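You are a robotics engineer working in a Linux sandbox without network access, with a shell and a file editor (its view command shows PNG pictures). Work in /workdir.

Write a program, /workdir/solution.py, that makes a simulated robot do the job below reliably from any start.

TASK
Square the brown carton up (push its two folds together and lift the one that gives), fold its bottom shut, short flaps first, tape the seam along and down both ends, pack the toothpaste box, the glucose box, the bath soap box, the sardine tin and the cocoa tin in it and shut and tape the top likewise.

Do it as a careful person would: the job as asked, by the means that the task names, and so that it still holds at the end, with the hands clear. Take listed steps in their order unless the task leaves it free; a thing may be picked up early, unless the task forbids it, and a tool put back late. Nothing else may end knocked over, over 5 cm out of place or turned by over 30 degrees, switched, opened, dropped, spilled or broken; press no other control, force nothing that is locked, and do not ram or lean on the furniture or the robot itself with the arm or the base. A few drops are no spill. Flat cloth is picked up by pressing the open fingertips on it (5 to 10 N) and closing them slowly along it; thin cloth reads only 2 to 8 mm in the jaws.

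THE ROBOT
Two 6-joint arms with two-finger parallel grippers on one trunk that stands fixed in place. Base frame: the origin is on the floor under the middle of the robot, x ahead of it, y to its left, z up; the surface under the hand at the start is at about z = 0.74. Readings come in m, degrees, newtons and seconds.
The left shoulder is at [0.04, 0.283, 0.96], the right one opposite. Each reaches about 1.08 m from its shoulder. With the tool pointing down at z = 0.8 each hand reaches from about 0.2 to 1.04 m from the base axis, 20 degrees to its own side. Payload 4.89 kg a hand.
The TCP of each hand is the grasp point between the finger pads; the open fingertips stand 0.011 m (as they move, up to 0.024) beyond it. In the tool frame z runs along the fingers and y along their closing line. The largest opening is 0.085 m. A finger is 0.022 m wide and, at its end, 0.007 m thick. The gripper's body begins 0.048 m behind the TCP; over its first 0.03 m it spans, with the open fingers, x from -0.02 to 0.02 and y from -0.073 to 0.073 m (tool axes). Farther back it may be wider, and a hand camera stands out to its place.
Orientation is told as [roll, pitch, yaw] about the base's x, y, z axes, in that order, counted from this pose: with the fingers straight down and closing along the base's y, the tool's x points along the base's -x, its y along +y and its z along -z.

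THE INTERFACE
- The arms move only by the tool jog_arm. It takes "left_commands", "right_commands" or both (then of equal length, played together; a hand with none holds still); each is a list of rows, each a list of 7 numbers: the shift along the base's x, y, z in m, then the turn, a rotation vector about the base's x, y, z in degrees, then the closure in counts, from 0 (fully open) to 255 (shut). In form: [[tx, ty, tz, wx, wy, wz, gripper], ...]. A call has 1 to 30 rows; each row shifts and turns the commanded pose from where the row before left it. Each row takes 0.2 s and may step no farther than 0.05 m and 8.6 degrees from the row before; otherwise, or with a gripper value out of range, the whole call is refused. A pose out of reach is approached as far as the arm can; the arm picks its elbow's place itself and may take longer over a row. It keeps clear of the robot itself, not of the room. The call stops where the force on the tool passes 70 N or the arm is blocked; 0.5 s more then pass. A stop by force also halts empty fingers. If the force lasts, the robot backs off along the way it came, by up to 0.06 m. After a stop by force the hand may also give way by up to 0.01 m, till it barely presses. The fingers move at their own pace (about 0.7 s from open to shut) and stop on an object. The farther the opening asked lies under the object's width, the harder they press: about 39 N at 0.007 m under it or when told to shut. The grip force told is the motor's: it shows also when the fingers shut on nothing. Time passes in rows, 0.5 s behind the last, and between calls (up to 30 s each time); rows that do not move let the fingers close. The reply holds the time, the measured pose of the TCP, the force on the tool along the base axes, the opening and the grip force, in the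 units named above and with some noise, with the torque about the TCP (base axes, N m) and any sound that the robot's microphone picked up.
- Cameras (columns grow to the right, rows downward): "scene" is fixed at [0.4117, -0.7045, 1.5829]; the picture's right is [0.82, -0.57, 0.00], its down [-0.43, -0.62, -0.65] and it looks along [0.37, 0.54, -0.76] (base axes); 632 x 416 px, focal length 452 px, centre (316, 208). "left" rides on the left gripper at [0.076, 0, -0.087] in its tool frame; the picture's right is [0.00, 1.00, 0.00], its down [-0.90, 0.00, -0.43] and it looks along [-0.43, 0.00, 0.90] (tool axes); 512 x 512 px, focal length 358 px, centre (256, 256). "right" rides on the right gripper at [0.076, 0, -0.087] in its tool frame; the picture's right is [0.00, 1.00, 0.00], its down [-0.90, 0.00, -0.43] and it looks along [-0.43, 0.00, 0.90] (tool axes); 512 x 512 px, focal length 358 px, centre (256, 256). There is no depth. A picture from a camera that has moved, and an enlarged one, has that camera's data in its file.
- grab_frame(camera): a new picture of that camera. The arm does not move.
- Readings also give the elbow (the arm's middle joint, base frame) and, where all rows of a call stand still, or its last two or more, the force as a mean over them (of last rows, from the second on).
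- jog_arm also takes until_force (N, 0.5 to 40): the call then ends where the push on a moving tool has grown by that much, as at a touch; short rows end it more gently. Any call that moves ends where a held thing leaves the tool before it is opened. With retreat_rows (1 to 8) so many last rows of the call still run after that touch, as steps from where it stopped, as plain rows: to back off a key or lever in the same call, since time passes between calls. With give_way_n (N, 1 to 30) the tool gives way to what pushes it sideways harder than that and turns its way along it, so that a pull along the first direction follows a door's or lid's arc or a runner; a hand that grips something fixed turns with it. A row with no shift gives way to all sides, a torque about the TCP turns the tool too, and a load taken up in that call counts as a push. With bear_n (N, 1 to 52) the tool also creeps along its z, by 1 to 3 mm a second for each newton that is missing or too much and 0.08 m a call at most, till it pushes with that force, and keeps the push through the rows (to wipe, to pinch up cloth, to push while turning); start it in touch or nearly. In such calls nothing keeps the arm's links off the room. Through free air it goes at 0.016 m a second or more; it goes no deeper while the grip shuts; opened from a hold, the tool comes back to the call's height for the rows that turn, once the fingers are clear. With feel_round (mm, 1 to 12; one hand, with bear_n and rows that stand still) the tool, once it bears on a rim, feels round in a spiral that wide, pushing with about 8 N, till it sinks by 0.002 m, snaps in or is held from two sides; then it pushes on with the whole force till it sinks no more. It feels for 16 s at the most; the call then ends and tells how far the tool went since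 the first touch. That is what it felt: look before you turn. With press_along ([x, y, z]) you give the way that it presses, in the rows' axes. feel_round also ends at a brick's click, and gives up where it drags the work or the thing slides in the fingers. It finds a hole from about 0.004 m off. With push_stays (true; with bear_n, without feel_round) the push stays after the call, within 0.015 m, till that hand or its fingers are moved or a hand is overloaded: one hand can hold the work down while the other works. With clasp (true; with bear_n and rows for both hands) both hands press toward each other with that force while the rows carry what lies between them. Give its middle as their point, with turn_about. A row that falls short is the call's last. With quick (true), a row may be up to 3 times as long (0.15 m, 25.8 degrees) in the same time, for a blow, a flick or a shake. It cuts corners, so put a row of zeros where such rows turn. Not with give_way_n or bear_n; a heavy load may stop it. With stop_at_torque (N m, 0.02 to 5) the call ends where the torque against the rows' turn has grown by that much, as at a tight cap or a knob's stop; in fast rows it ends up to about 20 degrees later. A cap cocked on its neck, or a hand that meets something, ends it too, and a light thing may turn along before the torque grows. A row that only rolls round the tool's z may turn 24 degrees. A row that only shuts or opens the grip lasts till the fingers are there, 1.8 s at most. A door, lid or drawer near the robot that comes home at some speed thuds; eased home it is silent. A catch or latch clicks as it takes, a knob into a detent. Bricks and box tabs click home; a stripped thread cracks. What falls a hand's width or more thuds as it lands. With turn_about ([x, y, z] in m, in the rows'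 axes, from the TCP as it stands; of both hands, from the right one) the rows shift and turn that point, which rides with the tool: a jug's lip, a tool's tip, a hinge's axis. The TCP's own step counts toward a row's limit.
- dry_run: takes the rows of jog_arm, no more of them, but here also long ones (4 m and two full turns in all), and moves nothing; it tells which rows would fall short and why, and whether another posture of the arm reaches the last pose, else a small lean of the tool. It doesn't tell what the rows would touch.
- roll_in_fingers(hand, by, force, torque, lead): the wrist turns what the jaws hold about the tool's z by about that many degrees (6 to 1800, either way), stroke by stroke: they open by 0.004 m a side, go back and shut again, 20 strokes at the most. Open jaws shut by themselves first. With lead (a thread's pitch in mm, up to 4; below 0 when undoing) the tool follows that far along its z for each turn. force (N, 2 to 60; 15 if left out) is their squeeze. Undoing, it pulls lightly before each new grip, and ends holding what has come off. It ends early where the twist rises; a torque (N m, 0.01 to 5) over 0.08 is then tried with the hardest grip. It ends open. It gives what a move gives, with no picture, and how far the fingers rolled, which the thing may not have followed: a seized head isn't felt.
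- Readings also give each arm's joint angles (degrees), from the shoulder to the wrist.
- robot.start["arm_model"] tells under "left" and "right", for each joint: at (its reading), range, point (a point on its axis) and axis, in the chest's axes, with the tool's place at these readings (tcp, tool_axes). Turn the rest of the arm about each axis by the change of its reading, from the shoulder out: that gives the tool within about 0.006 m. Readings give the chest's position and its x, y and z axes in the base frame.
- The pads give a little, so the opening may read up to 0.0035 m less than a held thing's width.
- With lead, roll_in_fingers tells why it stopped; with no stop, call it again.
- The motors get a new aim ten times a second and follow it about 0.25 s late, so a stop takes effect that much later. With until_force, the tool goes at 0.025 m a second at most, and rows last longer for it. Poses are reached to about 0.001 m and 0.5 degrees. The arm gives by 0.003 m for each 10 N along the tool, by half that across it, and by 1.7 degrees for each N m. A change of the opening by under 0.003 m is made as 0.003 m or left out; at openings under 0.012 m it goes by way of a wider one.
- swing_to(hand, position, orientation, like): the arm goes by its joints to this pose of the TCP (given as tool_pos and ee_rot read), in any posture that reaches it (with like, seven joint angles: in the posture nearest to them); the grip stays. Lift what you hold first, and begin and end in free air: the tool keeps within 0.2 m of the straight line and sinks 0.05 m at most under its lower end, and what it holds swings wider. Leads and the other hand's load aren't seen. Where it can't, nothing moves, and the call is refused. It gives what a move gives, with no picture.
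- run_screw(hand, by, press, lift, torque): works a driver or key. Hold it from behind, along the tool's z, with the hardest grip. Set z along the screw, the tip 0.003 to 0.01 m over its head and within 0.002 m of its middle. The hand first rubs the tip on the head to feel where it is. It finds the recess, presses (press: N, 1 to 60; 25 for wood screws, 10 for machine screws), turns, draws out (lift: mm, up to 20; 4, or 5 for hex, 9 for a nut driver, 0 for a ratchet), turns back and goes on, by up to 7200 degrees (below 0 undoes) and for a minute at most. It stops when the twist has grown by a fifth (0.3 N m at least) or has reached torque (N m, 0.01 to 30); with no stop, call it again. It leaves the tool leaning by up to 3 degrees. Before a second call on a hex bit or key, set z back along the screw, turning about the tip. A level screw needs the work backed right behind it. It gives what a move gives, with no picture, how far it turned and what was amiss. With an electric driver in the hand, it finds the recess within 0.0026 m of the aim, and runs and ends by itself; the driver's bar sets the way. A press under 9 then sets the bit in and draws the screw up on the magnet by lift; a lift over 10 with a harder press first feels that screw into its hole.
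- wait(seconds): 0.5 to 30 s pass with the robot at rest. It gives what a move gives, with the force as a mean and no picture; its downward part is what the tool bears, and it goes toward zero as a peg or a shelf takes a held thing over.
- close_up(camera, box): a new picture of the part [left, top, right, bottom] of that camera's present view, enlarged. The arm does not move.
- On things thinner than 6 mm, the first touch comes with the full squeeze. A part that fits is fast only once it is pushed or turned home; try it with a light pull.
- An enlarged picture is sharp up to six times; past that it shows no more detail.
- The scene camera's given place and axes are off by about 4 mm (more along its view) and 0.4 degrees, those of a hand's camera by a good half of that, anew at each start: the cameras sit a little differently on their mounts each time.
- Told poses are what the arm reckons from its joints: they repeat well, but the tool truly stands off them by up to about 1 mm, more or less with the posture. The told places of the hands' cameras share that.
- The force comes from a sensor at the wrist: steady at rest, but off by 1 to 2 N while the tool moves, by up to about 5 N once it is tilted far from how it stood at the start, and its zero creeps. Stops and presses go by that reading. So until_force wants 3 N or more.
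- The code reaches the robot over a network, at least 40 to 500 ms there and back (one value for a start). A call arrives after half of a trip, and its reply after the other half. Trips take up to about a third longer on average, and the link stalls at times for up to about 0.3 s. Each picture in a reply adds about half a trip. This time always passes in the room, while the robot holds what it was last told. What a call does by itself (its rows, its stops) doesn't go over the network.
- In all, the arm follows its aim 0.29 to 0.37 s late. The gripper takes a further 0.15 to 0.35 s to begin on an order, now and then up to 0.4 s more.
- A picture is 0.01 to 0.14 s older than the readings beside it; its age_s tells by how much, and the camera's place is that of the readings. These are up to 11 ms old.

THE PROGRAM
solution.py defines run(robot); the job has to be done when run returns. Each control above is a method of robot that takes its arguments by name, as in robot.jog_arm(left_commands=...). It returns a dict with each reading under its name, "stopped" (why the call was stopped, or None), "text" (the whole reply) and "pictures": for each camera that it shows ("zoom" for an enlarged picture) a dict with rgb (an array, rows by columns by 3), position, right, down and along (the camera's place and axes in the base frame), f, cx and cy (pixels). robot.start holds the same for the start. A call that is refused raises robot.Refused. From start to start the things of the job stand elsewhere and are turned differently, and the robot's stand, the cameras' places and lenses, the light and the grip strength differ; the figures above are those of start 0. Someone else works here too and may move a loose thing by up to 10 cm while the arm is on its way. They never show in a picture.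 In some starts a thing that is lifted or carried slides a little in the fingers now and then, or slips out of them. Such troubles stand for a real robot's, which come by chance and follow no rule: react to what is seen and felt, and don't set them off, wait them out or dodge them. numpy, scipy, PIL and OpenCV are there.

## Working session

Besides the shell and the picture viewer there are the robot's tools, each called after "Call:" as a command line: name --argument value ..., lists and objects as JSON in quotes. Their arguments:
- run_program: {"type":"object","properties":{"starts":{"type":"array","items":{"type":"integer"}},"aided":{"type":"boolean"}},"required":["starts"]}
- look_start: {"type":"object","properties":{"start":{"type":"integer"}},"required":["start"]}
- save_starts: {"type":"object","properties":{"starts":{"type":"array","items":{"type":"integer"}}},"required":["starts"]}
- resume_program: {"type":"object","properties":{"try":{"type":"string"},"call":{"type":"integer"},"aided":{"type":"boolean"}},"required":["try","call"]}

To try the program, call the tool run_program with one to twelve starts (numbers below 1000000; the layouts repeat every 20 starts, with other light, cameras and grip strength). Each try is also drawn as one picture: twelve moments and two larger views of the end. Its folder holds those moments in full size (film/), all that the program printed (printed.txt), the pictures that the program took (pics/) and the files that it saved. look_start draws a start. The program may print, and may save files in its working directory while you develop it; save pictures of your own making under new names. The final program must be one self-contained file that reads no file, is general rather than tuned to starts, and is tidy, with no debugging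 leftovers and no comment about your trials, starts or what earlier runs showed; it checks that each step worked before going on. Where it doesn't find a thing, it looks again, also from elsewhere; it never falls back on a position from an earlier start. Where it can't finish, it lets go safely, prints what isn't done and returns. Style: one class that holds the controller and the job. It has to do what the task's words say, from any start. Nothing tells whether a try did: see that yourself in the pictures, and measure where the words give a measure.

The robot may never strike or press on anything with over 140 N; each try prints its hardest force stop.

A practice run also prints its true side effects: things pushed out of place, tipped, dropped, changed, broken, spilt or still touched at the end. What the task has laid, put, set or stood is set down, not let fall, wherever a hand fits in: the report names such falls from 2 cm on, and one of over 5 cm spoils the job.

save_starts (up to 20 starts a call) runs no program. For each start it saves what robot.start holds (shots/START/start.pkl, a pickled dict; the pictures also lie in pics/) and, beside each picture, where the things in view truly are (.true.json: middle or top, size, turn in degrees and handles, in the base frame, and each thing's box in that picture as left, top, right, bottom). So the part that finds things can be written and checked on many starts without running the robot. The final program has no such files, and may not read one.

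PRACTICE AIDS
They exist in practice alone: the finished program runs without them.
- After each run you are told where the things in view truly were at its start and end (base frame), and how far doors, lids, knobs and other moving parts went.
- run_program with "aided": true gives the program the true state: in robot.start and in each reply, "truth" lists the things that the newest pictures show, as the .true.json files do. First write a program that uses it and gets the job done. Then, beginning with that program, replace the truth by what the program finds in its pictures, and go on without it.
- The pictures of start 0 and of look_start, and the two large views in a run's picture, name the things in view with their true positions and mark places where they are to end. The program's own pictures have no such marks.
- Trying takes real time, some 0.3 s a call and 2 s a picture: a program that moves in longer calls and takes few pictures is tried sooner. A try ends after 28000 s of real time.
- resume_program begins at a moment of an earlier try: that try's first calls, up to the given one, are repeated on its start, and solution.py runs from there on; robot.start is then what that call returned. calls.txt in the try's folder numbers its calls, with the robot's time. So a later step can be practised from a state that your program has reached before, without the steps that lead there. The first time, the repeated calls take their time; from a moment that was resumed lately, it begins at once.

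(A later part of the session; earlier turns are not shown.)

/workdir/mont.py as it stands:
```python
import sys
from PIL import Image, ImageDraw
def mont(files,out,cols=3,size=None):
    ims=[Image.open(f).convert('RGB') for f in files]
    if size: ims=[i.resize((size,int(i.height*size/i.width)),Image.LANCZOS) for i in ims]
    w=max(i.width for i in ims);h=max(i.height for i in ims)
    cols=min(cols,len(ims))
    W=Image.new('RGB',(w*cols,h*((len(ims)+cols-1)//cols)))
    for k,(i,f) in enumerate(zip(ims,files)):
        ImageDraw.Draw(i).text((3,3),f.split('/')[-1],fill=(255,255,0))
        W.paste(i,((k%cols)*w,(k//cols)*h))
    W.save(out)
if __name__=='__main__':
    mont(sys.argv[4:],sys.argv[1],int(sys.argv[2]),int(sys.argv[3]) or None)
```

View /workdir/runs/048_start202/film.png

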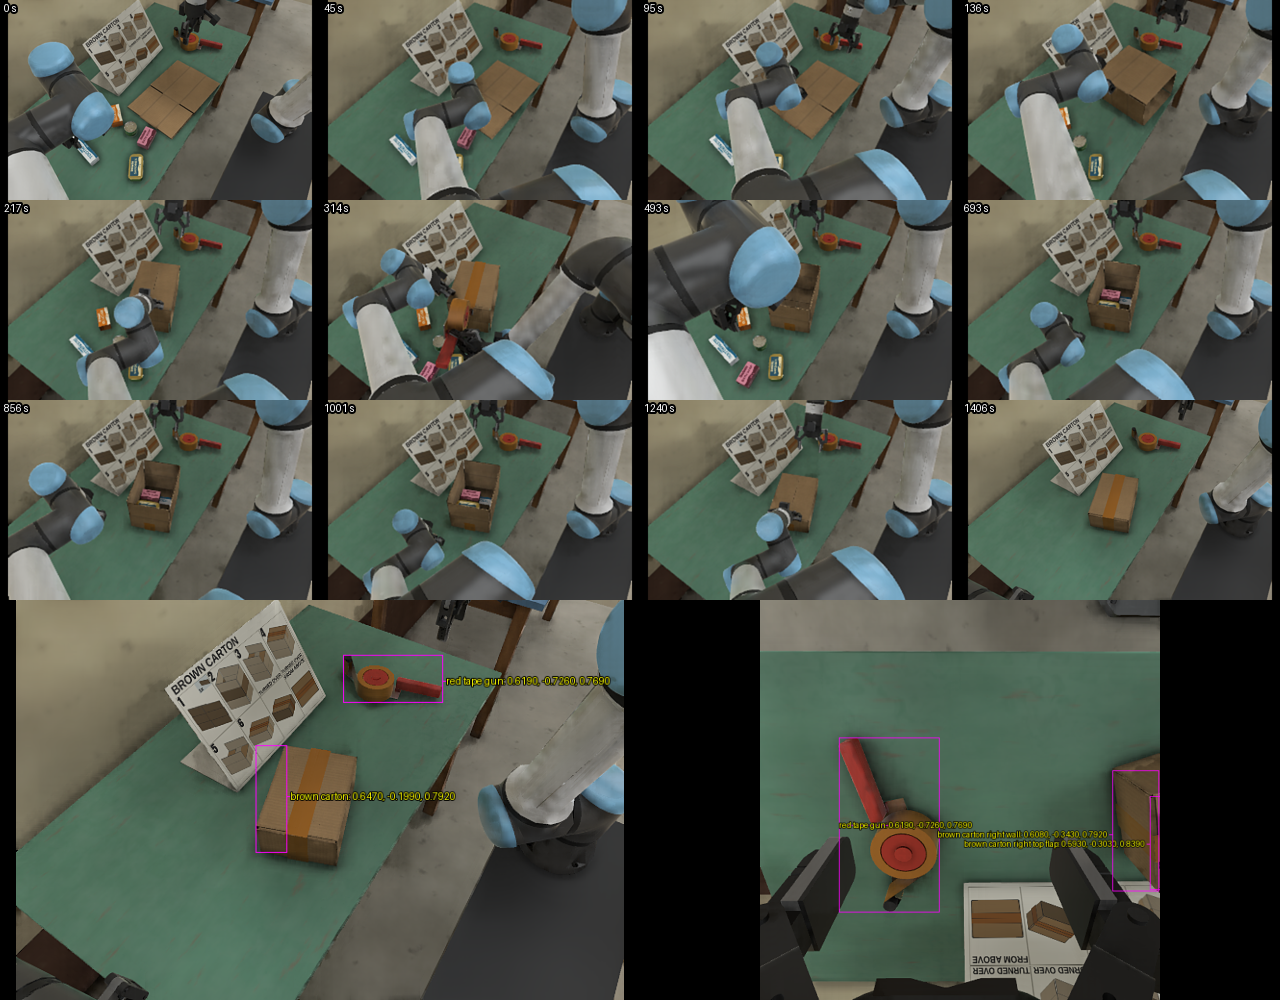

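```bash
cd /workdir; md5sum solution.py final_v1.py; cat src/g_goods.py; cat runs/048_start202/printed.txt
```

```text
9942eaef55e2cb95529e8e0065e39ed7  solution.py
9942eaef55e2cb95529e8e0065e39ed7  final_v1.py

    # ---------------------------------------------------------------- goods

    def size(self, name):
        return size_of(name, self.posture[name])

    def is_round(self, name):
        return name == ROUND and not self.posture[name]

    def outline(self, name, place=None):
        return on_table(self.places[name] if place is None else place, footprint(name, self.posture[name]))[:, :2]

    def others(self, name):
        """Points of everything low on the table but that thing."""
        return np.vstack([self.fixed] + [self.outline(other) for other in self.places if other != name])

    def carton_zone(self, margin=0.0):
        half_u, half_v = (FLAT_U, FLAT_V) if self.stage == "flat" else (HALF_U, HALF_V)
        return self.carton, half_u + margin, half_v + margin

    def walls(self):
        return on_table(self.carton, rectangle(*self.carton_zone()[1:]))[:, :2]

    def grasp_pose(self, name, place, heading, lift=0.0, spare=0.0):
        """The left hand's pose on a good at that place, open by so much more than its width."""
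        lean, ahead, height = (15, 0.0, 0.04) if name == ROUND else (0, HAND_U - GOODS[name][1], 0.026)
        point = on_table((place[0], place[1], heading), [ahead, 0, height + lift])
        return point, turn(Z, heading) @ turn(Y, -lean) @ down(0), self.size(name)[1] + spare if spare else SHUT

    def tall_things(self):
        return self.fixed if self.stage == "flat" else np.vstack([self.fixed, self.walls()])

    def hand_fits(self, name, place, heading, margin=0.008):
        """Whether the left hand reaches a good at that place with its body clear of all that is tall."""
        point, rotation, _ = self.grasp_pose(name, place, heading)
        hand, tall = (point[0], point[1], heading), self.tall_things()
        return (reach("left", point - TOOL_LENGTH * rotation[:, 2]) < 0.883 - margin and room(tall, hand, 0.054, 0.072) > margin
                and room(tall, hand, 0.08, 0.04, -0.07 if name == ROUND else -0.025) > margin)

    def choose_grasp(self, name, place, margin=0.008):
        """The heading and spare opening with which the left hand gets at a good, or None."""
        low = np.vstack([self.others(name), self.walls()])
        wanted = WORK_YAW - 90 * (name == ROUND)
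        headings = np.arange(-150, 31, 15) if self.is_round(name) else wrap(place[2] + np.array([0, 180]))
        for spare in (0.022, 0.012):
            for heading in sorted(headings, key=lambda h: abs(h - wanted)):
                hand = (*self.grasp_pose(name, place, heading)[0][:2], heading)
                if (-170 < heading < 120 and self.hand_fits(name, place, heading, margin)
                        and room(low, hand, 0.012, (self.size(name)[1] + spare) / 2 + 0.011) > margin):
                    return heading, spare
        return None

    def choose_lean(self, hand, start, goal):
        """A hand's rotation for drawing a thing between two points, leaning toward its shoulder if it fits so, or None."""
        tall, (x, y) = self.tall_things(), start[:2] - ARM_BASE[hand]
        for heading in sorted(range(-160, 121, 10), key=lambda h: abs(wrap(h - np.degrees(np.arctan2(y, x))))):
            for lean, length in ((35, 0.25), (20, 0.2)):
                rotation = turn(Z, heading) @ turn(Y, -lean) @ down(0)
                if all(room(tall, (*spot, heading), length / 2, 0.072, 0.014 - length / 2) > 0.004
                       and 0.33 < reach(hand, spot - TOOL_LENGTH * rotation[:2, 2]) < 0.89
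                       for spot in np.linspace(start[:2], goal[:2], 6)):
                    return rotation
        return None

    def spots(self, name):
        """Places on the table within the left hand's reach for a good as it is turned, the nearest first."""
        place = self.places[name]
        grid = [np.array([x, y, place[2]]) for x in np.arange(self.near_edge + 0.06, 0.9, 0.02)
                for y in np.arange(-0.2, self.left_edge - 0.05, 0.02) if 0.33 < reach("left", (x, y)) < 0.84]
        return sorted(grid, key=lambda spot: apart(spot, place))

    def free_place(self, name, keep_out, straight):
        """The nearest place on the table where a good is out of the way and can be taken again, or None."""
        place, others = self.places[name], cKDTree(self.others(name))

        def clearances(spot):
            return np.array([others.query(self.outline(name, spot))[0].min(), room(spot[None], *self.carton_zone())])

        least = np.minimum(clearances(place) - 0.002, [0.004, 0.0 if self.stage == "flat" else 0.075])
        for goal in self.spots(name):
            points = self.outline(name, goal)
            if (points[:, 0].min() > self.near_edge + 0.015 and points[:, 1].max() < self.left_edge - 0.015
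                    and all(room(points, *zone) > 0.008 for zone in keep_out + [self.carton_zone(0.03)])
                    and others.query(np.vstack([points, goal[:2]]))[0].min() > (0.012 if straight else 0.03)
                    and self.choose_grasp(name, goal, 0.014)
                    and (not straight or all((clearances(spot) > least).all() for spot in np.linspace(place, goal, 12))
                         and self.choose_lean("left", place, goal) is not None)):
                return goal
        return None

    def lifting_place(self, name, heading):
        """Where a good is lifted to the carton's rim: over bare table, well inside its edges and in easy reach."""
        place, others = self.places[name], cKDTree(self.others(name))

        def cost(spot):
            inside = min(spot[0] - self.near_edge, self.left_edge - spot[1])
            clear = min(others.query(self.outline(name, spot))[0].min(), room(self.outline(name, spot), *self.carton_zone(0.06)))
            return (apart(spot, place) + 3 * max(0.0, 0.2 - inside) + 5 * max(0.0, 0.04 - clear)
                    + 10 * max(0.0, reach("left", spot) - 0.8))

        return next((spot for spot in sorted([place] + self.spots(name), key=cost)
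                     if all(self.hand_fits(name, between, heading) for between in np.linspace(place, spot, 8))), place)

    def hover(self, hand, pose):
        self.travel({hand: pose}, height=0.9 if self.stage == "flat" else 1.02)

    def approach_good(self, name):
        """Brings the left hand over a good and finds it from there; gives the grasp, or None if there is none."""
        for _ in range(4):
            place = self.places[name]
            grasp = self.choose_grasp(name, place)
            self.hover("left", self.grasp_pose(name, place, grasp[0], 0.12, 0.03) if grasp else
                       backed(self.fingertip_pose("left", self.top(name), np.zeros(3)), 0.13, OPEN))
            self.find_thing(name, "left")
            if np.hypot(*(place - self.places[name])[:2]) < 0.02:
                again = self.choose_grasp(name, self.places[name])
                if not again or grasp and abs(again[0] - grasp[0]) < 40:
                    return again
        raise RuntimeError(f"the {name} does not stay where it is seen")

    def take_good(self, name, heading, spare):
        place = self.places[name]
        for lift, guard in ((self.size(name)[2], 15), (0.0, 5)):
            if self.move({"left": [self.grasp_pose(name, place, heading, lift, spare)]}, guard=guard):
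                raise RuntimeError(f"the hand met something at the {name}")
        self.set_opening("left", SHUT)
        fitting = [posture for posture in (self.posture[name], 1 - self.posture[name])
                   if abs(self.width("left") - size_of(name, posture)[1]) < 0.0045]
        if not fitting:
            raise RuntimeError(f"the {name} is not properly in the fingers")
        self.posture[name], self.taken["left"] = fitting[0], (name, heading)
        self.move({"left": [self.grasp_pose(name, place, heading, CARRY_HEIGHT)]}, step=0.02)

    def lower_good(self, name, place, heading, lowest, highest):
        """Lowers the held good till it rests and lets go; False, still holding it, if it lands too high or nowhere."""
        height = np.inf
        for _ in range(4):
            touched = self.move({"left": [self.grasp_pose(name, place, heading, lowest - 0.008)]}, guard=4)
            before, height = height, self.measured("left")[0][2] - self.grasp_pose(name, place, heading)[0][2]
            if not touched or height < lowest + 0.008 or before - height < 0.003:
                break
        if height > highest or not touched and height < lowest - 0.004:
            return False
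        self.aim["left"] = (*self.measured("left"), SHUT)
        self.set_opening("left", self.size(name)[1] + 0.008)
        return True

    def put_back(self):
        """Sets the held good down where it was taken."""
        name, heading = self.taken["left"]
        over = self.grasp_pose(name, self.places[name], heading, CARRY_HEIGHT)
        self.travel({"left": over}, height=over[0][2] + (0 if self.stage == "flat" else OVER_RIM - CARRY_HEIGHT))
        self.lower_good(name, self.places[name], heading, 0.0, CARRY_HEIGHT)

    def top(self, name):
        """The middle of a good's top, or of the top of the gun's roll."""
        if name != GUN:
            return on_table(self.places[name], [0, 0, self.size(name)[2]])
        roll = resting(GUN_HUB * [1, 1, 0] + GUN_MIDDLE, self.posture[GUN])
        return on_table(self.places[GUN], roll + Z * (0.032 if self.posture[GUN] < 2 else ROLL_RADIUS))

    def fingertip_pose(self, hand, point, way):
        """A hand with its shut fingertips just over a point, ready to draw it that way."""
        rotation = self.choose_lean(hand, point, point + way)
        if rotation is None:
            raise RuntimeError(f"the {hand} hand has no room to draw a thing along")
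        return touching(rotation, SHUT, point, Z, gap=0.004)

    def draw(self, hand, name, goal, force):
        """Draws a thing over the table to a place, under the shut fingertips."""
        way = (goal - self.places[name]) * [1, 1, 0]
        start = shifted(self.fingertip_pose(hand, self.top(name), way), -0.008 * way / np.linalg.norm(way))
        self.hover(hand, backed(start, 0.13))
        if self.move({hand: [shifted(start, 0.036 * Z), start]}, guard=15):
            raise RuntimeError(f"the hand met something at the {name}")
        self.press({hand: -Z}, force, 0.025)
        self.move({hand: [shifted(self.aim[hand], way)]}, step=0.012)
        self.places[name] = self.places[name] + way
        self.withdraw(hand)

    def withdraw(self, hand):
        self.fly({hand: [shifted(self.aim[hand], 0.05 * Z), shifted(backed(self.aim[hand], 0.07), 0.05 * Z)]})

    def move_good(self, name, keep_out, grasp):
        """Puts a good somewhere free: in the fingers if they get at it, else by drawing it along."""
        goal = self.free_place(name, keep_out if grasp else [], straight=not grasp)
        if goal is None:
            raise RuntimeError(f"there is no free place for the {name}")
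        if not grasp:
            return self.draw("left", name, goal, 4.0)
        self.take_good(name, *grasp)
        self.move({"left": [self.grasp_pose(name, goal, grasp[0], lift) for lift in (CARRY_HEIGHT, 0.035)]}, step=0.035)
        if not self.lower_good(name, goal, grasp[0], 0.0, 0.022):
            raise RuntimeError(f"the {name} does not come to rest on the table")
        self.places[name] = goal
        return self.withdraw("left")

    def put_in(self, name):
        """Takes a good from the table and sets it down in the first of its places where the flaps will shut over it."""
        for _ in range(3):
            grasp = self.approach_good(name)
            if grasp:
                break
            self.move_good(name, [], None)
        else:
            raise RuntimeError(f"the hand does not get at the {name}")
        spot = self.lifting_place(name, grasp[0])
        self.take_good(name, *grasp)
        self.move({"left": [self.grasp_pose(name, spot, grasp[0], lift) for lift in (CARRY_HEIGHT, OVER_RIM)]}, step=0.035)
        before = self.carton
        self.watch_carton("top open", 0.3, 0.3)
        self.carton = before if apart(before, self.carton) < 0.008 else self.carton
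        heading = self.carton[2] - 90 * (name == ROUND)
        for v in GOODS[name][2]:
            place = self.at(GOODS[name][1], v, 0)
            self.fly({"left": [self.grasp_pose(name, place, heading, OVER_RIM)]})
            done = self.lower_good(name, place, heading, FLOOR, CEILING - self.size(name)[2])
            if done:
                del self.places[name]
            self.fly({"left": [self.grasp_pose(name, place, heading, OVER_RIM, 0.008 * done)]}, step=0.03)
            if done:
                return
        raise RuntimeError(f"the {name} does not go into the carton")

    # ---------------------------------------------------------------- making room

    def choose_work_place(self):
        """Where the carton is to stand: in reach of both hands, clear of the gun and with few goods in the way.

        Far to the left it is turned more, so that the taping wrist stays clear of the left arm.
        """
        gun, nearest = self.outline(GUN), max(self.near_edge + 0.135, 0.56)

        def cost(place):
            lacks = (reach("left", place) - 0.82, 0.02 - room(gun, place, 0.16, 0.19), 0.02 - room(self.fixed, place, 0.14, 0.13))
            crowd = sum(room(self.outline(name), place, 0.16, 0.19) < 0 for name in GOODS)
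            return 100 * sum(max(0.0, lack) for lack in lacks) + crowd + 20 * abs(place[0] - 0.575) + 2 * abs(place[1] + 0.25)

        return min((np.array([nearest + ahead, y, WORK_YAW + 70 * max(0.0, y + 0.2)])
                    for ahead in (0, 0.005, 0.01, 0.015) for y in np.arange(-0.3, -0.05, 0.01)), key=cost)

    @staticmethod
    def squaring_zones(start, goal, margin):
        """Rectangles that the flat carton sweeps on its way to a place, and that the fingers need there."""
        swept = [(place, FLAT_U + 0.004, FLAT_V + 0.004) for place in np.linspace(start, goal, 4)[1:]]
        return swept + [(goal, FLAT_U + 0.004, FLAT_V + 0.014), (goal, 0.052 + margin, FLAT_V + 0.038 + margin)]

    def choose_squaring_place(self, in_the_way, margin):
        """Where to square the carton up; it stays where it lies if it can."""
        start, gun = self.carton, self.outline(GUN)
        goods = [self.outline(name) for name in GOODS if name not in in_the_way]
        kept = np.vstack([gun, self.fixed])

        def cost(place):
            zones = self.squaring_zones(start, place, margin)
            corners = on_table(place, [[-0.06, -FLAT_V, 0], [-0.06, FLAT_V, 0]])
            lacks = (self.near_edge + 0.02 - corners[:, 0].min(), 0.5 - place[0],
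                     reach("left", on_table(place, [0, FLAT_V - 0.03, 0])) - 0.85,
                     reach("right", on_table(place, [0, -FLAT_V, 0])) - 0.82,
                     0.04 - room(self.fixed, place, FLAT_U, HALF_V), 0.015 - room(kept, *zones[-1]),
                     *(-room(kept, *zone) for zone in zones))
            crowd = sum(any(room(points, *zone) < 0 for zone in zones) for points in goods)
            return 100 * sum(max(0.0, lack) for lack in lacks) + crowd + 0.5 * (apart(place, start) > 0) + 3 * apart(place, start)

        steps = np.arange(-8, 9) * 0.02
        return min((np.array([start[0] + dx, start[1] + dy, yaw]) for yaw in (start[2], start[2] / 2, 0.0)
                    for dx in steps for dy in steps), key=cost)

    def make_room(self, margin):
        """Moves the goods that are in the carton's way, then the flat carton to where the hands have room."""
        self.work_place = self.choose_work_place()
        zones = [(self.work_place, 0.16, 0.19)]

        def in_the_way():
            return [name for name in GOODS if any(room(self.outline(name), *zone) < 0 for zone in zones)]

        def confirm_carton():
            expected = self.carton
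            self.find_carton("flat")
            if apart(expected, self.carton) > 0.03:
                raise RuntimeError("the carton is not where it should be")

        goal = self.choose_squaring_place(in_the_way(), margin)
        zones += self.squaring_zones(self.carton, goal, margin)
        for _ in range(2 * len(GOODS)):
            if not in_the_way():
                break
            name = max(in_the_way(), key=lambda n: (bool(self.choose_grasp(n, self.places[n])), self.places[n][1]))
            self.move_good(name, zones, self.approach_good(name))
        if apart(self.carton, goal) > 0.004:
            confirm_carton()
            self.slide_flat(goal)
        confirm_carton()
Mishap: the toothpaste box does not go into the carton
Mishap: stopped in row 6 (left hand): the held thing left the tool; the commanded pose is now the measured one
Mishap: the cocoa tin does not go into the carton
Mishap: the cocoa tin does not go into the carton
Mishap: the cocoa tin does not go into the carton
Mishap: the cocoa tin does not go into the carton
Mishap: the cocoa tin does not go into the carton
Mishap: the cocoa tin does not go into the carton
The carton is packed and taped.
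```

```bash
cd /workdir; cat src/h_job.py; ls runs/048_start202 runs/048_start202/pics | head -150
```

```text
    # ---------------------------------------------------------------- the job

    def let_go(self, hands):
        """Sets down what these hands hold, loosens their fingers and draws them back and up."""
        for attempt in range(3):
            self.move({hand: [self.aim[hand]] * 3 for hand in hands})
            self.taken = {hand: thing for hand, thing in self.taken.items() if self.width(hand) > 0.015}
            if not self.taken:
                break
            with contextlib.suppress(RuntimeError):
                if "left" in self.taken:
                    self.put_back()
                    continue
                if attempt == 1 and "left" in hands:
                    self.leave_carton()
                self.return_gun(guard=25)
        for hand in self.taken:
            self.move({hand: [shifted(self.aim[hand], (TABLE - self.aim[hand][0][2]) * Z)]}, guard=5)
        self.taken = {}
        loose = {hand: shifted(self.aim[hand], 0, min(OPEN, self.width(hand) + 0.012)) for hand in hands}
        self.move({hand: [pose] for hand, pose in loose.items()})
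        self.fly({hand: [backed(pose, 0.04), shifted(backed(pose, 0.04), Z * np.clip(1.0 - pose[0][2], 0.0, 0.2))]
                  for hand, pose in loose.items()}, step=0.03)

    def succeeds(self, step, *arguments, hands=tuple(SIDE)):
        """Runs a step; after a mishap the hands let go, so that it can be tried again."""
        try:
            step(*arguments)
        except RuntimeError as mishap:
            print(f"Mishap: {mishap}")
            self.let_go(hands)
            return False
        return True

    def square_carton(self):
        for attempt in range(6):
            lookouts = LOOKOUTS[:2] if attempt % 2 == 0 else LOOKOUTS
            if self.succeeds(self.survey, lookouts) and self.succeeds(self.make_room, 0.004 * attempt):
                self.succeeds(self.square_up)
                self.find_carton("lying", "flat")
                if self.stage == "lying":
                    return
        raise RuntimeError("the carton is still flat")

    def turn_carton(self, *stages):
        """Tips the carton over to each of these stages in turn."""
        for stage in stages:
            before = self.stage
            for _ in range(3):
                self.find_carton(*((stage, before) if self.succeeds(self.tip_over, stage) else (before, stage)))
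                if self.stage == stage:
                    break
            else:
                raise RuntimeError("the carton does not turn over")

    def pack(self):
        """Packs the goods in their order; one that the others hem in, or that keeps failing, waits till later."""
        def trouble(name):
            hemmed_in = not self.choose_grasp(name, self.places[name]) and self.free_place(name, [], straight=True) is None
            return tried.count(name) // 3 + hemmed_in

        tried = []
        while outside := [name for name in GOODS if name in self.places]:
            if len(tried) == 3 * len(GOODS):
                raise RuntimeError(f"still outside are the {', the '.join(outside)}")
            name = min(outside, key=trouble)
            tried.append(name)
            if not self.succeeds(self.put_in, name, hands=["left"]):
                self.find_carton("top open")
                if name in self.places:
                    self.seek(name, "left")

    def fold_and_tape(self, end):
        self.fold_flaps()
        if not self.flaps_shut(self.watch_carton(end + " shut", 0.18, self.hinge + 0.11)):
            raise RuntimeError("a long flap has sprung back")
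        if not any(self.succeeds(self.ready_gun, hands=["right"]) for _ in range(4)):
            raise RuntimeError("the tape gun does not stay in the fingers")
        self.tape_seam()
        self.return_gun()

    def seal(self, end):
        self.hinge, self.creased = HINGE[end], set()
        if end == "top":
            self.find_carton("top open")
        for _ in range(3):
            self.succeeds(self.fold_and_tape, end)
            if not self.succeeds(self.see_gun_home, hands=["right"]) and GUN not in self.places:
                raise RuntimeError("the tape gun is lost")
            views = self.find_carton(end + " shut", end + " open")
            if self.stage == end + " shut" and self.taped(views):
                return
        raise RuntimeError(f"the {end} shows no tape along its seam and down both ends")

    def run(self):
        steps = [("square the carton up", self.square_carton),
                 ("turn its bottom up", self.turn_carton, "bottom open"),
                 ("shut and tape the bottom", self.seal, "bottom"),
                 ("stand it upright", self.turn_carton, "lying taped", "top open"),
                 ("pack the goods", self.pack),
                 ("shut and tape the top", self.seal, "top"),
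                 ("put the tape gun back", self.see_gun_home)]
        try:
            while steps:
                _, step, *arguments = steps[0]
                step(*arguments)
                steps.pop(0)
            print("The carton is packed and taped.")
        except (RuntimeError, self.robot.Refused) as reason:
            print(f"Giving up: {reason}. Not done: {', '.join(step[0] for step in steps)}.")
            with contextlib.suppress(RuntimeError, self.robot.Refused):
                self.let_go(tuple(SIDE))
        with contextlib.suppress(RuntimeError, self.robot.Refused):
            self.park(*SIDE)
runs/048_start202:
calls.txt
film
film.png
pics
printed.txt
solution.py

runs/048_start202/pics:
000_left.json
000_left.png
000_right.json
000_right.png
000_scene.json
000_scene.png
002_left.json
002_left.png
003_right.json
003_right.png
006_left.json
006_left.png
007_right.json
007_right.png
010_left.json
010_left.png
024_left.json
024_left.png
038_left.json
038_left.png
052_left.json
052_left.png
053_right.json
053_right.png
077_left.json
077_left.png
079_right.json
079_right.png
092_left.json
092_left.png
093_right.json
093_right.png
120_right.json
120_right.png
124_right.json
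124_right.png
128_right.json
128_right.png
130_right.json
130_right.png
134_right.json
134_right.png
206_right.json
206_right.png
210_left.json
210_left.png
211_right.json
211_right.png
222_left.json
222_left.png
223_right.json
223_right.png
234_left.json
234_left.png
235_right.json
235_right.png
237_left.json
237_left.png
245_right.json
245_right.png
263_left.json
263_left.png
264_right.json
264_right.png
267_left.json
267_left.png
269_left.json
269_left.png
276_right.json
276_right.png
283_left.json
283_left.png
290_right.json
290_right.png
297_left.json
297_left.png
305_right.json
305_right.png
312_left.json
312_left.png
320_right.json
320_right.png
328_left.json
328_left.png
338_left.json
338_left.png
339_right.json
339_right.png
341_left.json
341_left.png
343_left.json
343_left.png
351_right.json
351_right.png
373_left.json
373_left.png
374_right.json
374_right.png
376_left.json
376_left.png
378_left.json
378_left.png
386_right.json
386_right.png
408_left.json
408_left.png
409_right.json
409_right.png
411_left.json
411_left.png
413_left.json
413_left.png
421_right.json
421_right.png
443_left.json
443_left.png
444_right.json
444_right.png
446_left.json
446_left.png
448_left.json
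448_left.png
455_right.json
455_right.png
477_left.json
477_left.png
478_right.json
478_right.png
480_left.json
480_left.png
482_left.json
482_left.png
490_right.json
490_right.png
512_left.json
512_left.png
513_right.json
513_right.png
515_left.json
515_left.png
517_left.json
```

```bash
cd /workdir; cat src/a_head.py | head -120; sed -n 235,375p runs/048_start202/calls.txt | cut -c1-170
```

```text
"""Square up a flat carton, tape its bottom, pack five goods in it and tape its top.

The carton's own axes are u (across the seam, away from the robot) and v (along the seam, to the left).
A place is (x, y, yaw) on the table. A tool pose is (position, rotation, opening).
"""
import contextlib
import re

import cv2
import numpy as np
from scipy import ndimage, optimize
from scipy.spatial import cKDTree
from scipy.spatial.transform import Rotation

X, Y, Z = np.eye(3)
TABLE = 0.74

# Robot
SIDE = {"left": 1, "right": -1}
ARM_BASE = {"left": np.array([0.06, 0.42]), "right": np.array([0.06, -0.42])}
SHOULDER_HEIGHT, ARM_LENGTH, WRIST_ASIDE, WRIST_LINK, TOOL_LENGTH = 0.96, 0.814, 0.1333, 0.0997, 0.242
LOWEST_HEADING = -205.0
OPEN, SHUT = 0.085, 0.0
PAD_MIDDLE = 0.014
TRAVEL_HEIGHT = 1.08
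STIFFNESS = 3000.0
# Where a hand looks over the table from: x, height and lean
LOOKOUTS = ((0.45, 1.24, 0), (0.68, 1.2, 5), (0.54, 1.14, 0), (0.75, 1.12, 5))
LOOKOUT_Y = {"left": 0.11, "right": -0.45}
CAMERA_IN_TOOL = {"position": np.array([0.076, 0, -0.087]), "right": Y,
                  "down": np.array([-0.902, 0, -0.431]), "along": np.array([-0.431, 0, 0.902])}

# Carton: half sizes between the middles of the walls, and heights over the table
HALF_U, HALF_V, CARD = 0.087, 0.122, 0.0035
FLAT_U, FLAT_V = 0.136, 0.205
HINGE = {"bottom": 0.187, "top": 0.104}
FLOOR, CEILING = 0.007, 0.098
HEIGHT = {"flat": 0.009, "lying": 0.177, "bottom open": 0.270, "bottom shut": 0.186,
          "lying taped": 0.177, "top open": 0.187, "top shut": 0.103}
WALL_MIDDLE = {"lying": 0.089, "bottom": 0.136, "top": 0.054}
SPRUNG_BACK = 43.0
WORK_YAW = 20.0

# Goods in packing order: size, u of the middle in the carton, and the v to try in turn
GOODS = {
    "toothpaste box": ((0.150, 0.040, 0.034), 0.0, (-0.026, 0.046)),
    "glucose box": ((0.095, 0.050, 0.040), 0.021, (0.046, -0.026)),
    "bath soap box": ((0.085, 0.052, 0.033), 0.021, (-0.024, 0.046, -0.046)),
    "sardine tin": ((0.104, 0.056, 0.027), 0.021, (0.047, -0.024, -0.046)),
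    "cocoa tin": ((0.054, 0.054, 0.044), 0.0, (-0.084, -0.089, 0.0)),
}
ROUND = "cocoa tin"
HAND_U = 0.021
# Heights of a good's underside while it is carried
CARRY_HEIGHT, OVER_RIM = 0.062, 0.222

# Tape gun lying on its side: x runs from the handle to the roller, z up from the table
GUN = "tape gun"
GUN_GRIP = np.array([-0.036, -0.0145, 0.028])
GUN_END = np.array([-0.126, -0.0145, 0.028])
GUN_NOSE = np.array([0.155, -0.048, 0.0])
GUN_ROLLER = np.array([0.1415, -0.048, 0.029])
GUN_HUB = np.array([0.0365, 0.011, 0.053])
GUN_PLATE = np.array([(-0.044, -0.031, 0), (-0.044, 0.025, 0), (0.062, 0.025, 0), (0.144, -0.047, 0), (0.137, -0.055, 0)])
GUN_MIDDLE = np.array([0.0, 0.0, 0.028])
# How the gun can rest, as roll, pitch and height of its middle: on its plate, upturned, and three ways on edge
GUN_POSTURES = ((0, 0, 0.028), (180, -4, 0.027), (-90, 50, 0.088), (-90, -21, 0.051), (90, -7, 0.043))
ROLLER_RADIUS, ROLL_RADIUS, HUB_RADIUS = 0.012, 0.054, 0.037
HANDLE_WIDTH, ROLL_WIDTH = 0.022, 0.054
TAPE_DOWN = 0.057
# The gun is carried nose down by this angle, so that its weight twists it less in the fingers
HANGING = 36.0


def turn(axis, degrees):
    return Rotation.from_rotvec(np.asarray(axis, float) * degrees, degrees=True).as_matrix()


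def down(heading):
    """Tool rotation with the fingers straight down; at heading 0 the camera is on the robot's side."""
    return turn(Z, heading) @ np.diag([-1.0, 1.0, -1.0])


GUN_TO_TOOL = turn(Y, -25) @ down(180)


def wrap(degrees, period=360.0):
    return (degrees + period / 2) % period - period / 2


def lean_and_heading(rotation):
    """Splits a tool rotation into a level rotation vector and a heading that the wrist can turn to."""
    axis = np.cross(-Z, rotation[:, 2])
    sine = np.linalg.norm(axis)
    lean = axis / max(sine, 1e-9) * np.degrees(np.arctan2(sine, -rotation[2, 2]))
    upright = turn(lean, -1.0) @ rotation
    heading = np.degrees(np.arctan2(-upright[1, 0], -upright[0, 0]))
    return np.array([lean[0], lean[1], (heading - LOWEST_HEADING) % 360 + LOWEST_HEADING])


def tip_length(opening):
    """How far the fingertips stand beyond the TCP."""
    return 0.011 + 0.0498 * (np.sqrt(1 - ((opening / 2 - 0.0045) / 0.0572) ** 2) - 0.747)


def touching(rotation, opening, point, normal, finger=0, gap=0.002):
    """The pose with one fingertip (1 or -1) or both (0) just off a surface at that point."""
    edges = (finger * opening / 2, finger * (opening / 2 + 0.007)) if finger else (-opening / 2, opening / 2)
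    corners = np.array([[x, y, tip_length(opening)] for x in (-0.011, 0.011) for y in edges]) @ rotation.T
    middle = corners.mean(0)
    return point - middle + normal * (gap - ((corners - middle) @ normal).min()), rotation, opening


def shifted(pose, shift, opening=None):
    return pose[0] + shift, pose[1], pose[2] if opening is None else opening


def backed(pose, distance, opening=None):
    return shifted(pose, -distance * pose[1][:, 2], opening)

235 518.4 s jog_arm
236 528.4 s jog_arm
237 530.1 s jog_arm
238 532.9 s jog_arm
239 536.4 s jog_arm
240 536.9 s grab_frame
241 541.7 s jog_arm
242 544.4 s jog_arm
243 546.9 s jog_arm
244 548.8 s jog_arm
245 551.3 s jog_arm
246 553.0 s jog_arm
247 553.5 s grab_frame
248 556.6 s jog_arm
249 566.6 s jog_arm
250 568.4 s jog_arm
251 571.1 s jog_arm
252 575.0 s jog_arm
253 575.5 s grab_frame
254 580.6 s jog_arm
255 583.0 s jog_arm
256 585.7 s jog_arm
257 587.6 s jog_arm
258 590.0 s jog_arm
259 591.7 s jog_arm
260 592.1 s grab_frame
261 595.7 s jog_arm
262 604.4 s jog_arm
263 605.8 s jog_arm
264 607.3 s jog_arm
265 609.8 s jog_arm
266 613.7 s jog_arm
267 614.2 s grab_frame
268 619.6 s jog_arm
269 621.8 s jog_arm
270 624.3 s jog_arm
271 626.2 s jog_arm
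272 629.6 s jog_arm
273 631.2 s jog_arm
274 631.7 s grab_frame
275 635.3 s jog_arm
276 643.7 s jog_arm
277 645.2 s jog_arm
278 646.9 s jog_arm
279 649.2 s jog_arm
280 653.9 s jog_arm
281 654.4 s grab_frame
282 659.2 s jog_arm
283 662.1 s jog_arm
284 664.5 s jog_arm
285 666.5 s jog_arm
286 669.0 s jog_arm
287 670.7 s jog_arm
288 672.6 s jog_arm
289 674.3 s jog_arm
290 677.0 s jog_arm
291 677.5 s grab_frame
292 678.4 s grab_frame
293 682.6 s jog_arm
294 683.1 s grab_frame
295 687.6 s jog_arm
296 688.1 s grab_frame
297 692.7 s jog_arm
298 695.6 s jog_arm
299 698.1 s jog_arm
300 700.0 s jog_arm
301 702.3 s jog_arm
302 704.2 s jog_arm
303 704.7 s grab_frame
304 708.7 s jog_arm
305 711.6 s jog_arm
306 713.1 s jog_arm
307 715.8 s jog_arm
308 717.0 s jog_arm
309 720.0 s jog_arm
310 721.5 s jog_arm
311 723.0 s jog_arm
312 724.5 s jog_arm
313 731.8 s jog_arm
314 733.4 s jog_arm
315 735.5 s jog_arm
316 737.2 s jog_arm
317 740.5 s jog_arm
318 744.5 s jog_arm
319 746.2 s jog_arm
320 747.9 s jog_arm
321 749.6 s jog_arm
322 752.5 s jog_arm
323 754.6 s jog_arm
324 755.1 s grab_frame
325 756.0 s grab_frame
326 760.2 s jog_arm
327 760.8 s grab_frame
328 765.3 s jog_arm
329 765.8 s grab_frame
330 770.5 s jog_arm
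331 773.4 s jog_arm
332 776.0 s jog_arm
333 777.9 s jog_arm
334 780.2 s jog_arm
335 782.2 s jog_arm
336 782.7 s grab_frame
337 786.1 s jog_arm
338 788.9 s jog_arm
339 790.4 s jog_arm
340 791.9 s jog_arm
341 793.3 s jog_arm
342 796.1 s jog_arm
343 797.6 s jog_arm
344 799.1 s jog_arm
345 800.6 s jog_arm
346 807.9 s jog_arm
347 809.5 s jog_arm
348 811.6 s jog_arm
349 813.3 s jog_arm
350 816.6 s jog_arm
351 820.3 s jog_arm
352 822.1 s jog_arm
353 823.8 s jog_arm
354 825.5 s jog_arm
355 828.4 s jog_arm
356 830.5 s jog_arm
357 831.0 s grab_frame
358 831.9 s grab_frame
359 836.1 s jog_arm
360 836.6 s grab_frame
361 841.0 s jog_arm
362 841.5 s grab_frame
363 846.2 s jog_arm
364 849.1 s jog_arm
365 851.5 s jog_arm
366 853.5 s jog_arm
367 855.8 s jog_arm
368 857.7 s jog_arm
369 858.2 s grab_frame
370 861.7 s jog_arm
371 864.7 s jog_arm
372 866.2 s jog_arm
373 867.7 s jog_arm
374 869.0 s jog_arm
375 872.0 s jog_arm
```

```bash
cd /workdir; P=runs/048_start202/pics; python3 mont.py tmp/m.png 4 400 $P/245_right.png $P/263_left.png $P/290_right.png $P/305_right.png $P/320_right.png $P/338_left.png $P/339_right.png $P/351_right.png $P/373_left.png $P/558_right.png $P/565_left.png $P/566_right.png
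```

```text
(no output)
```

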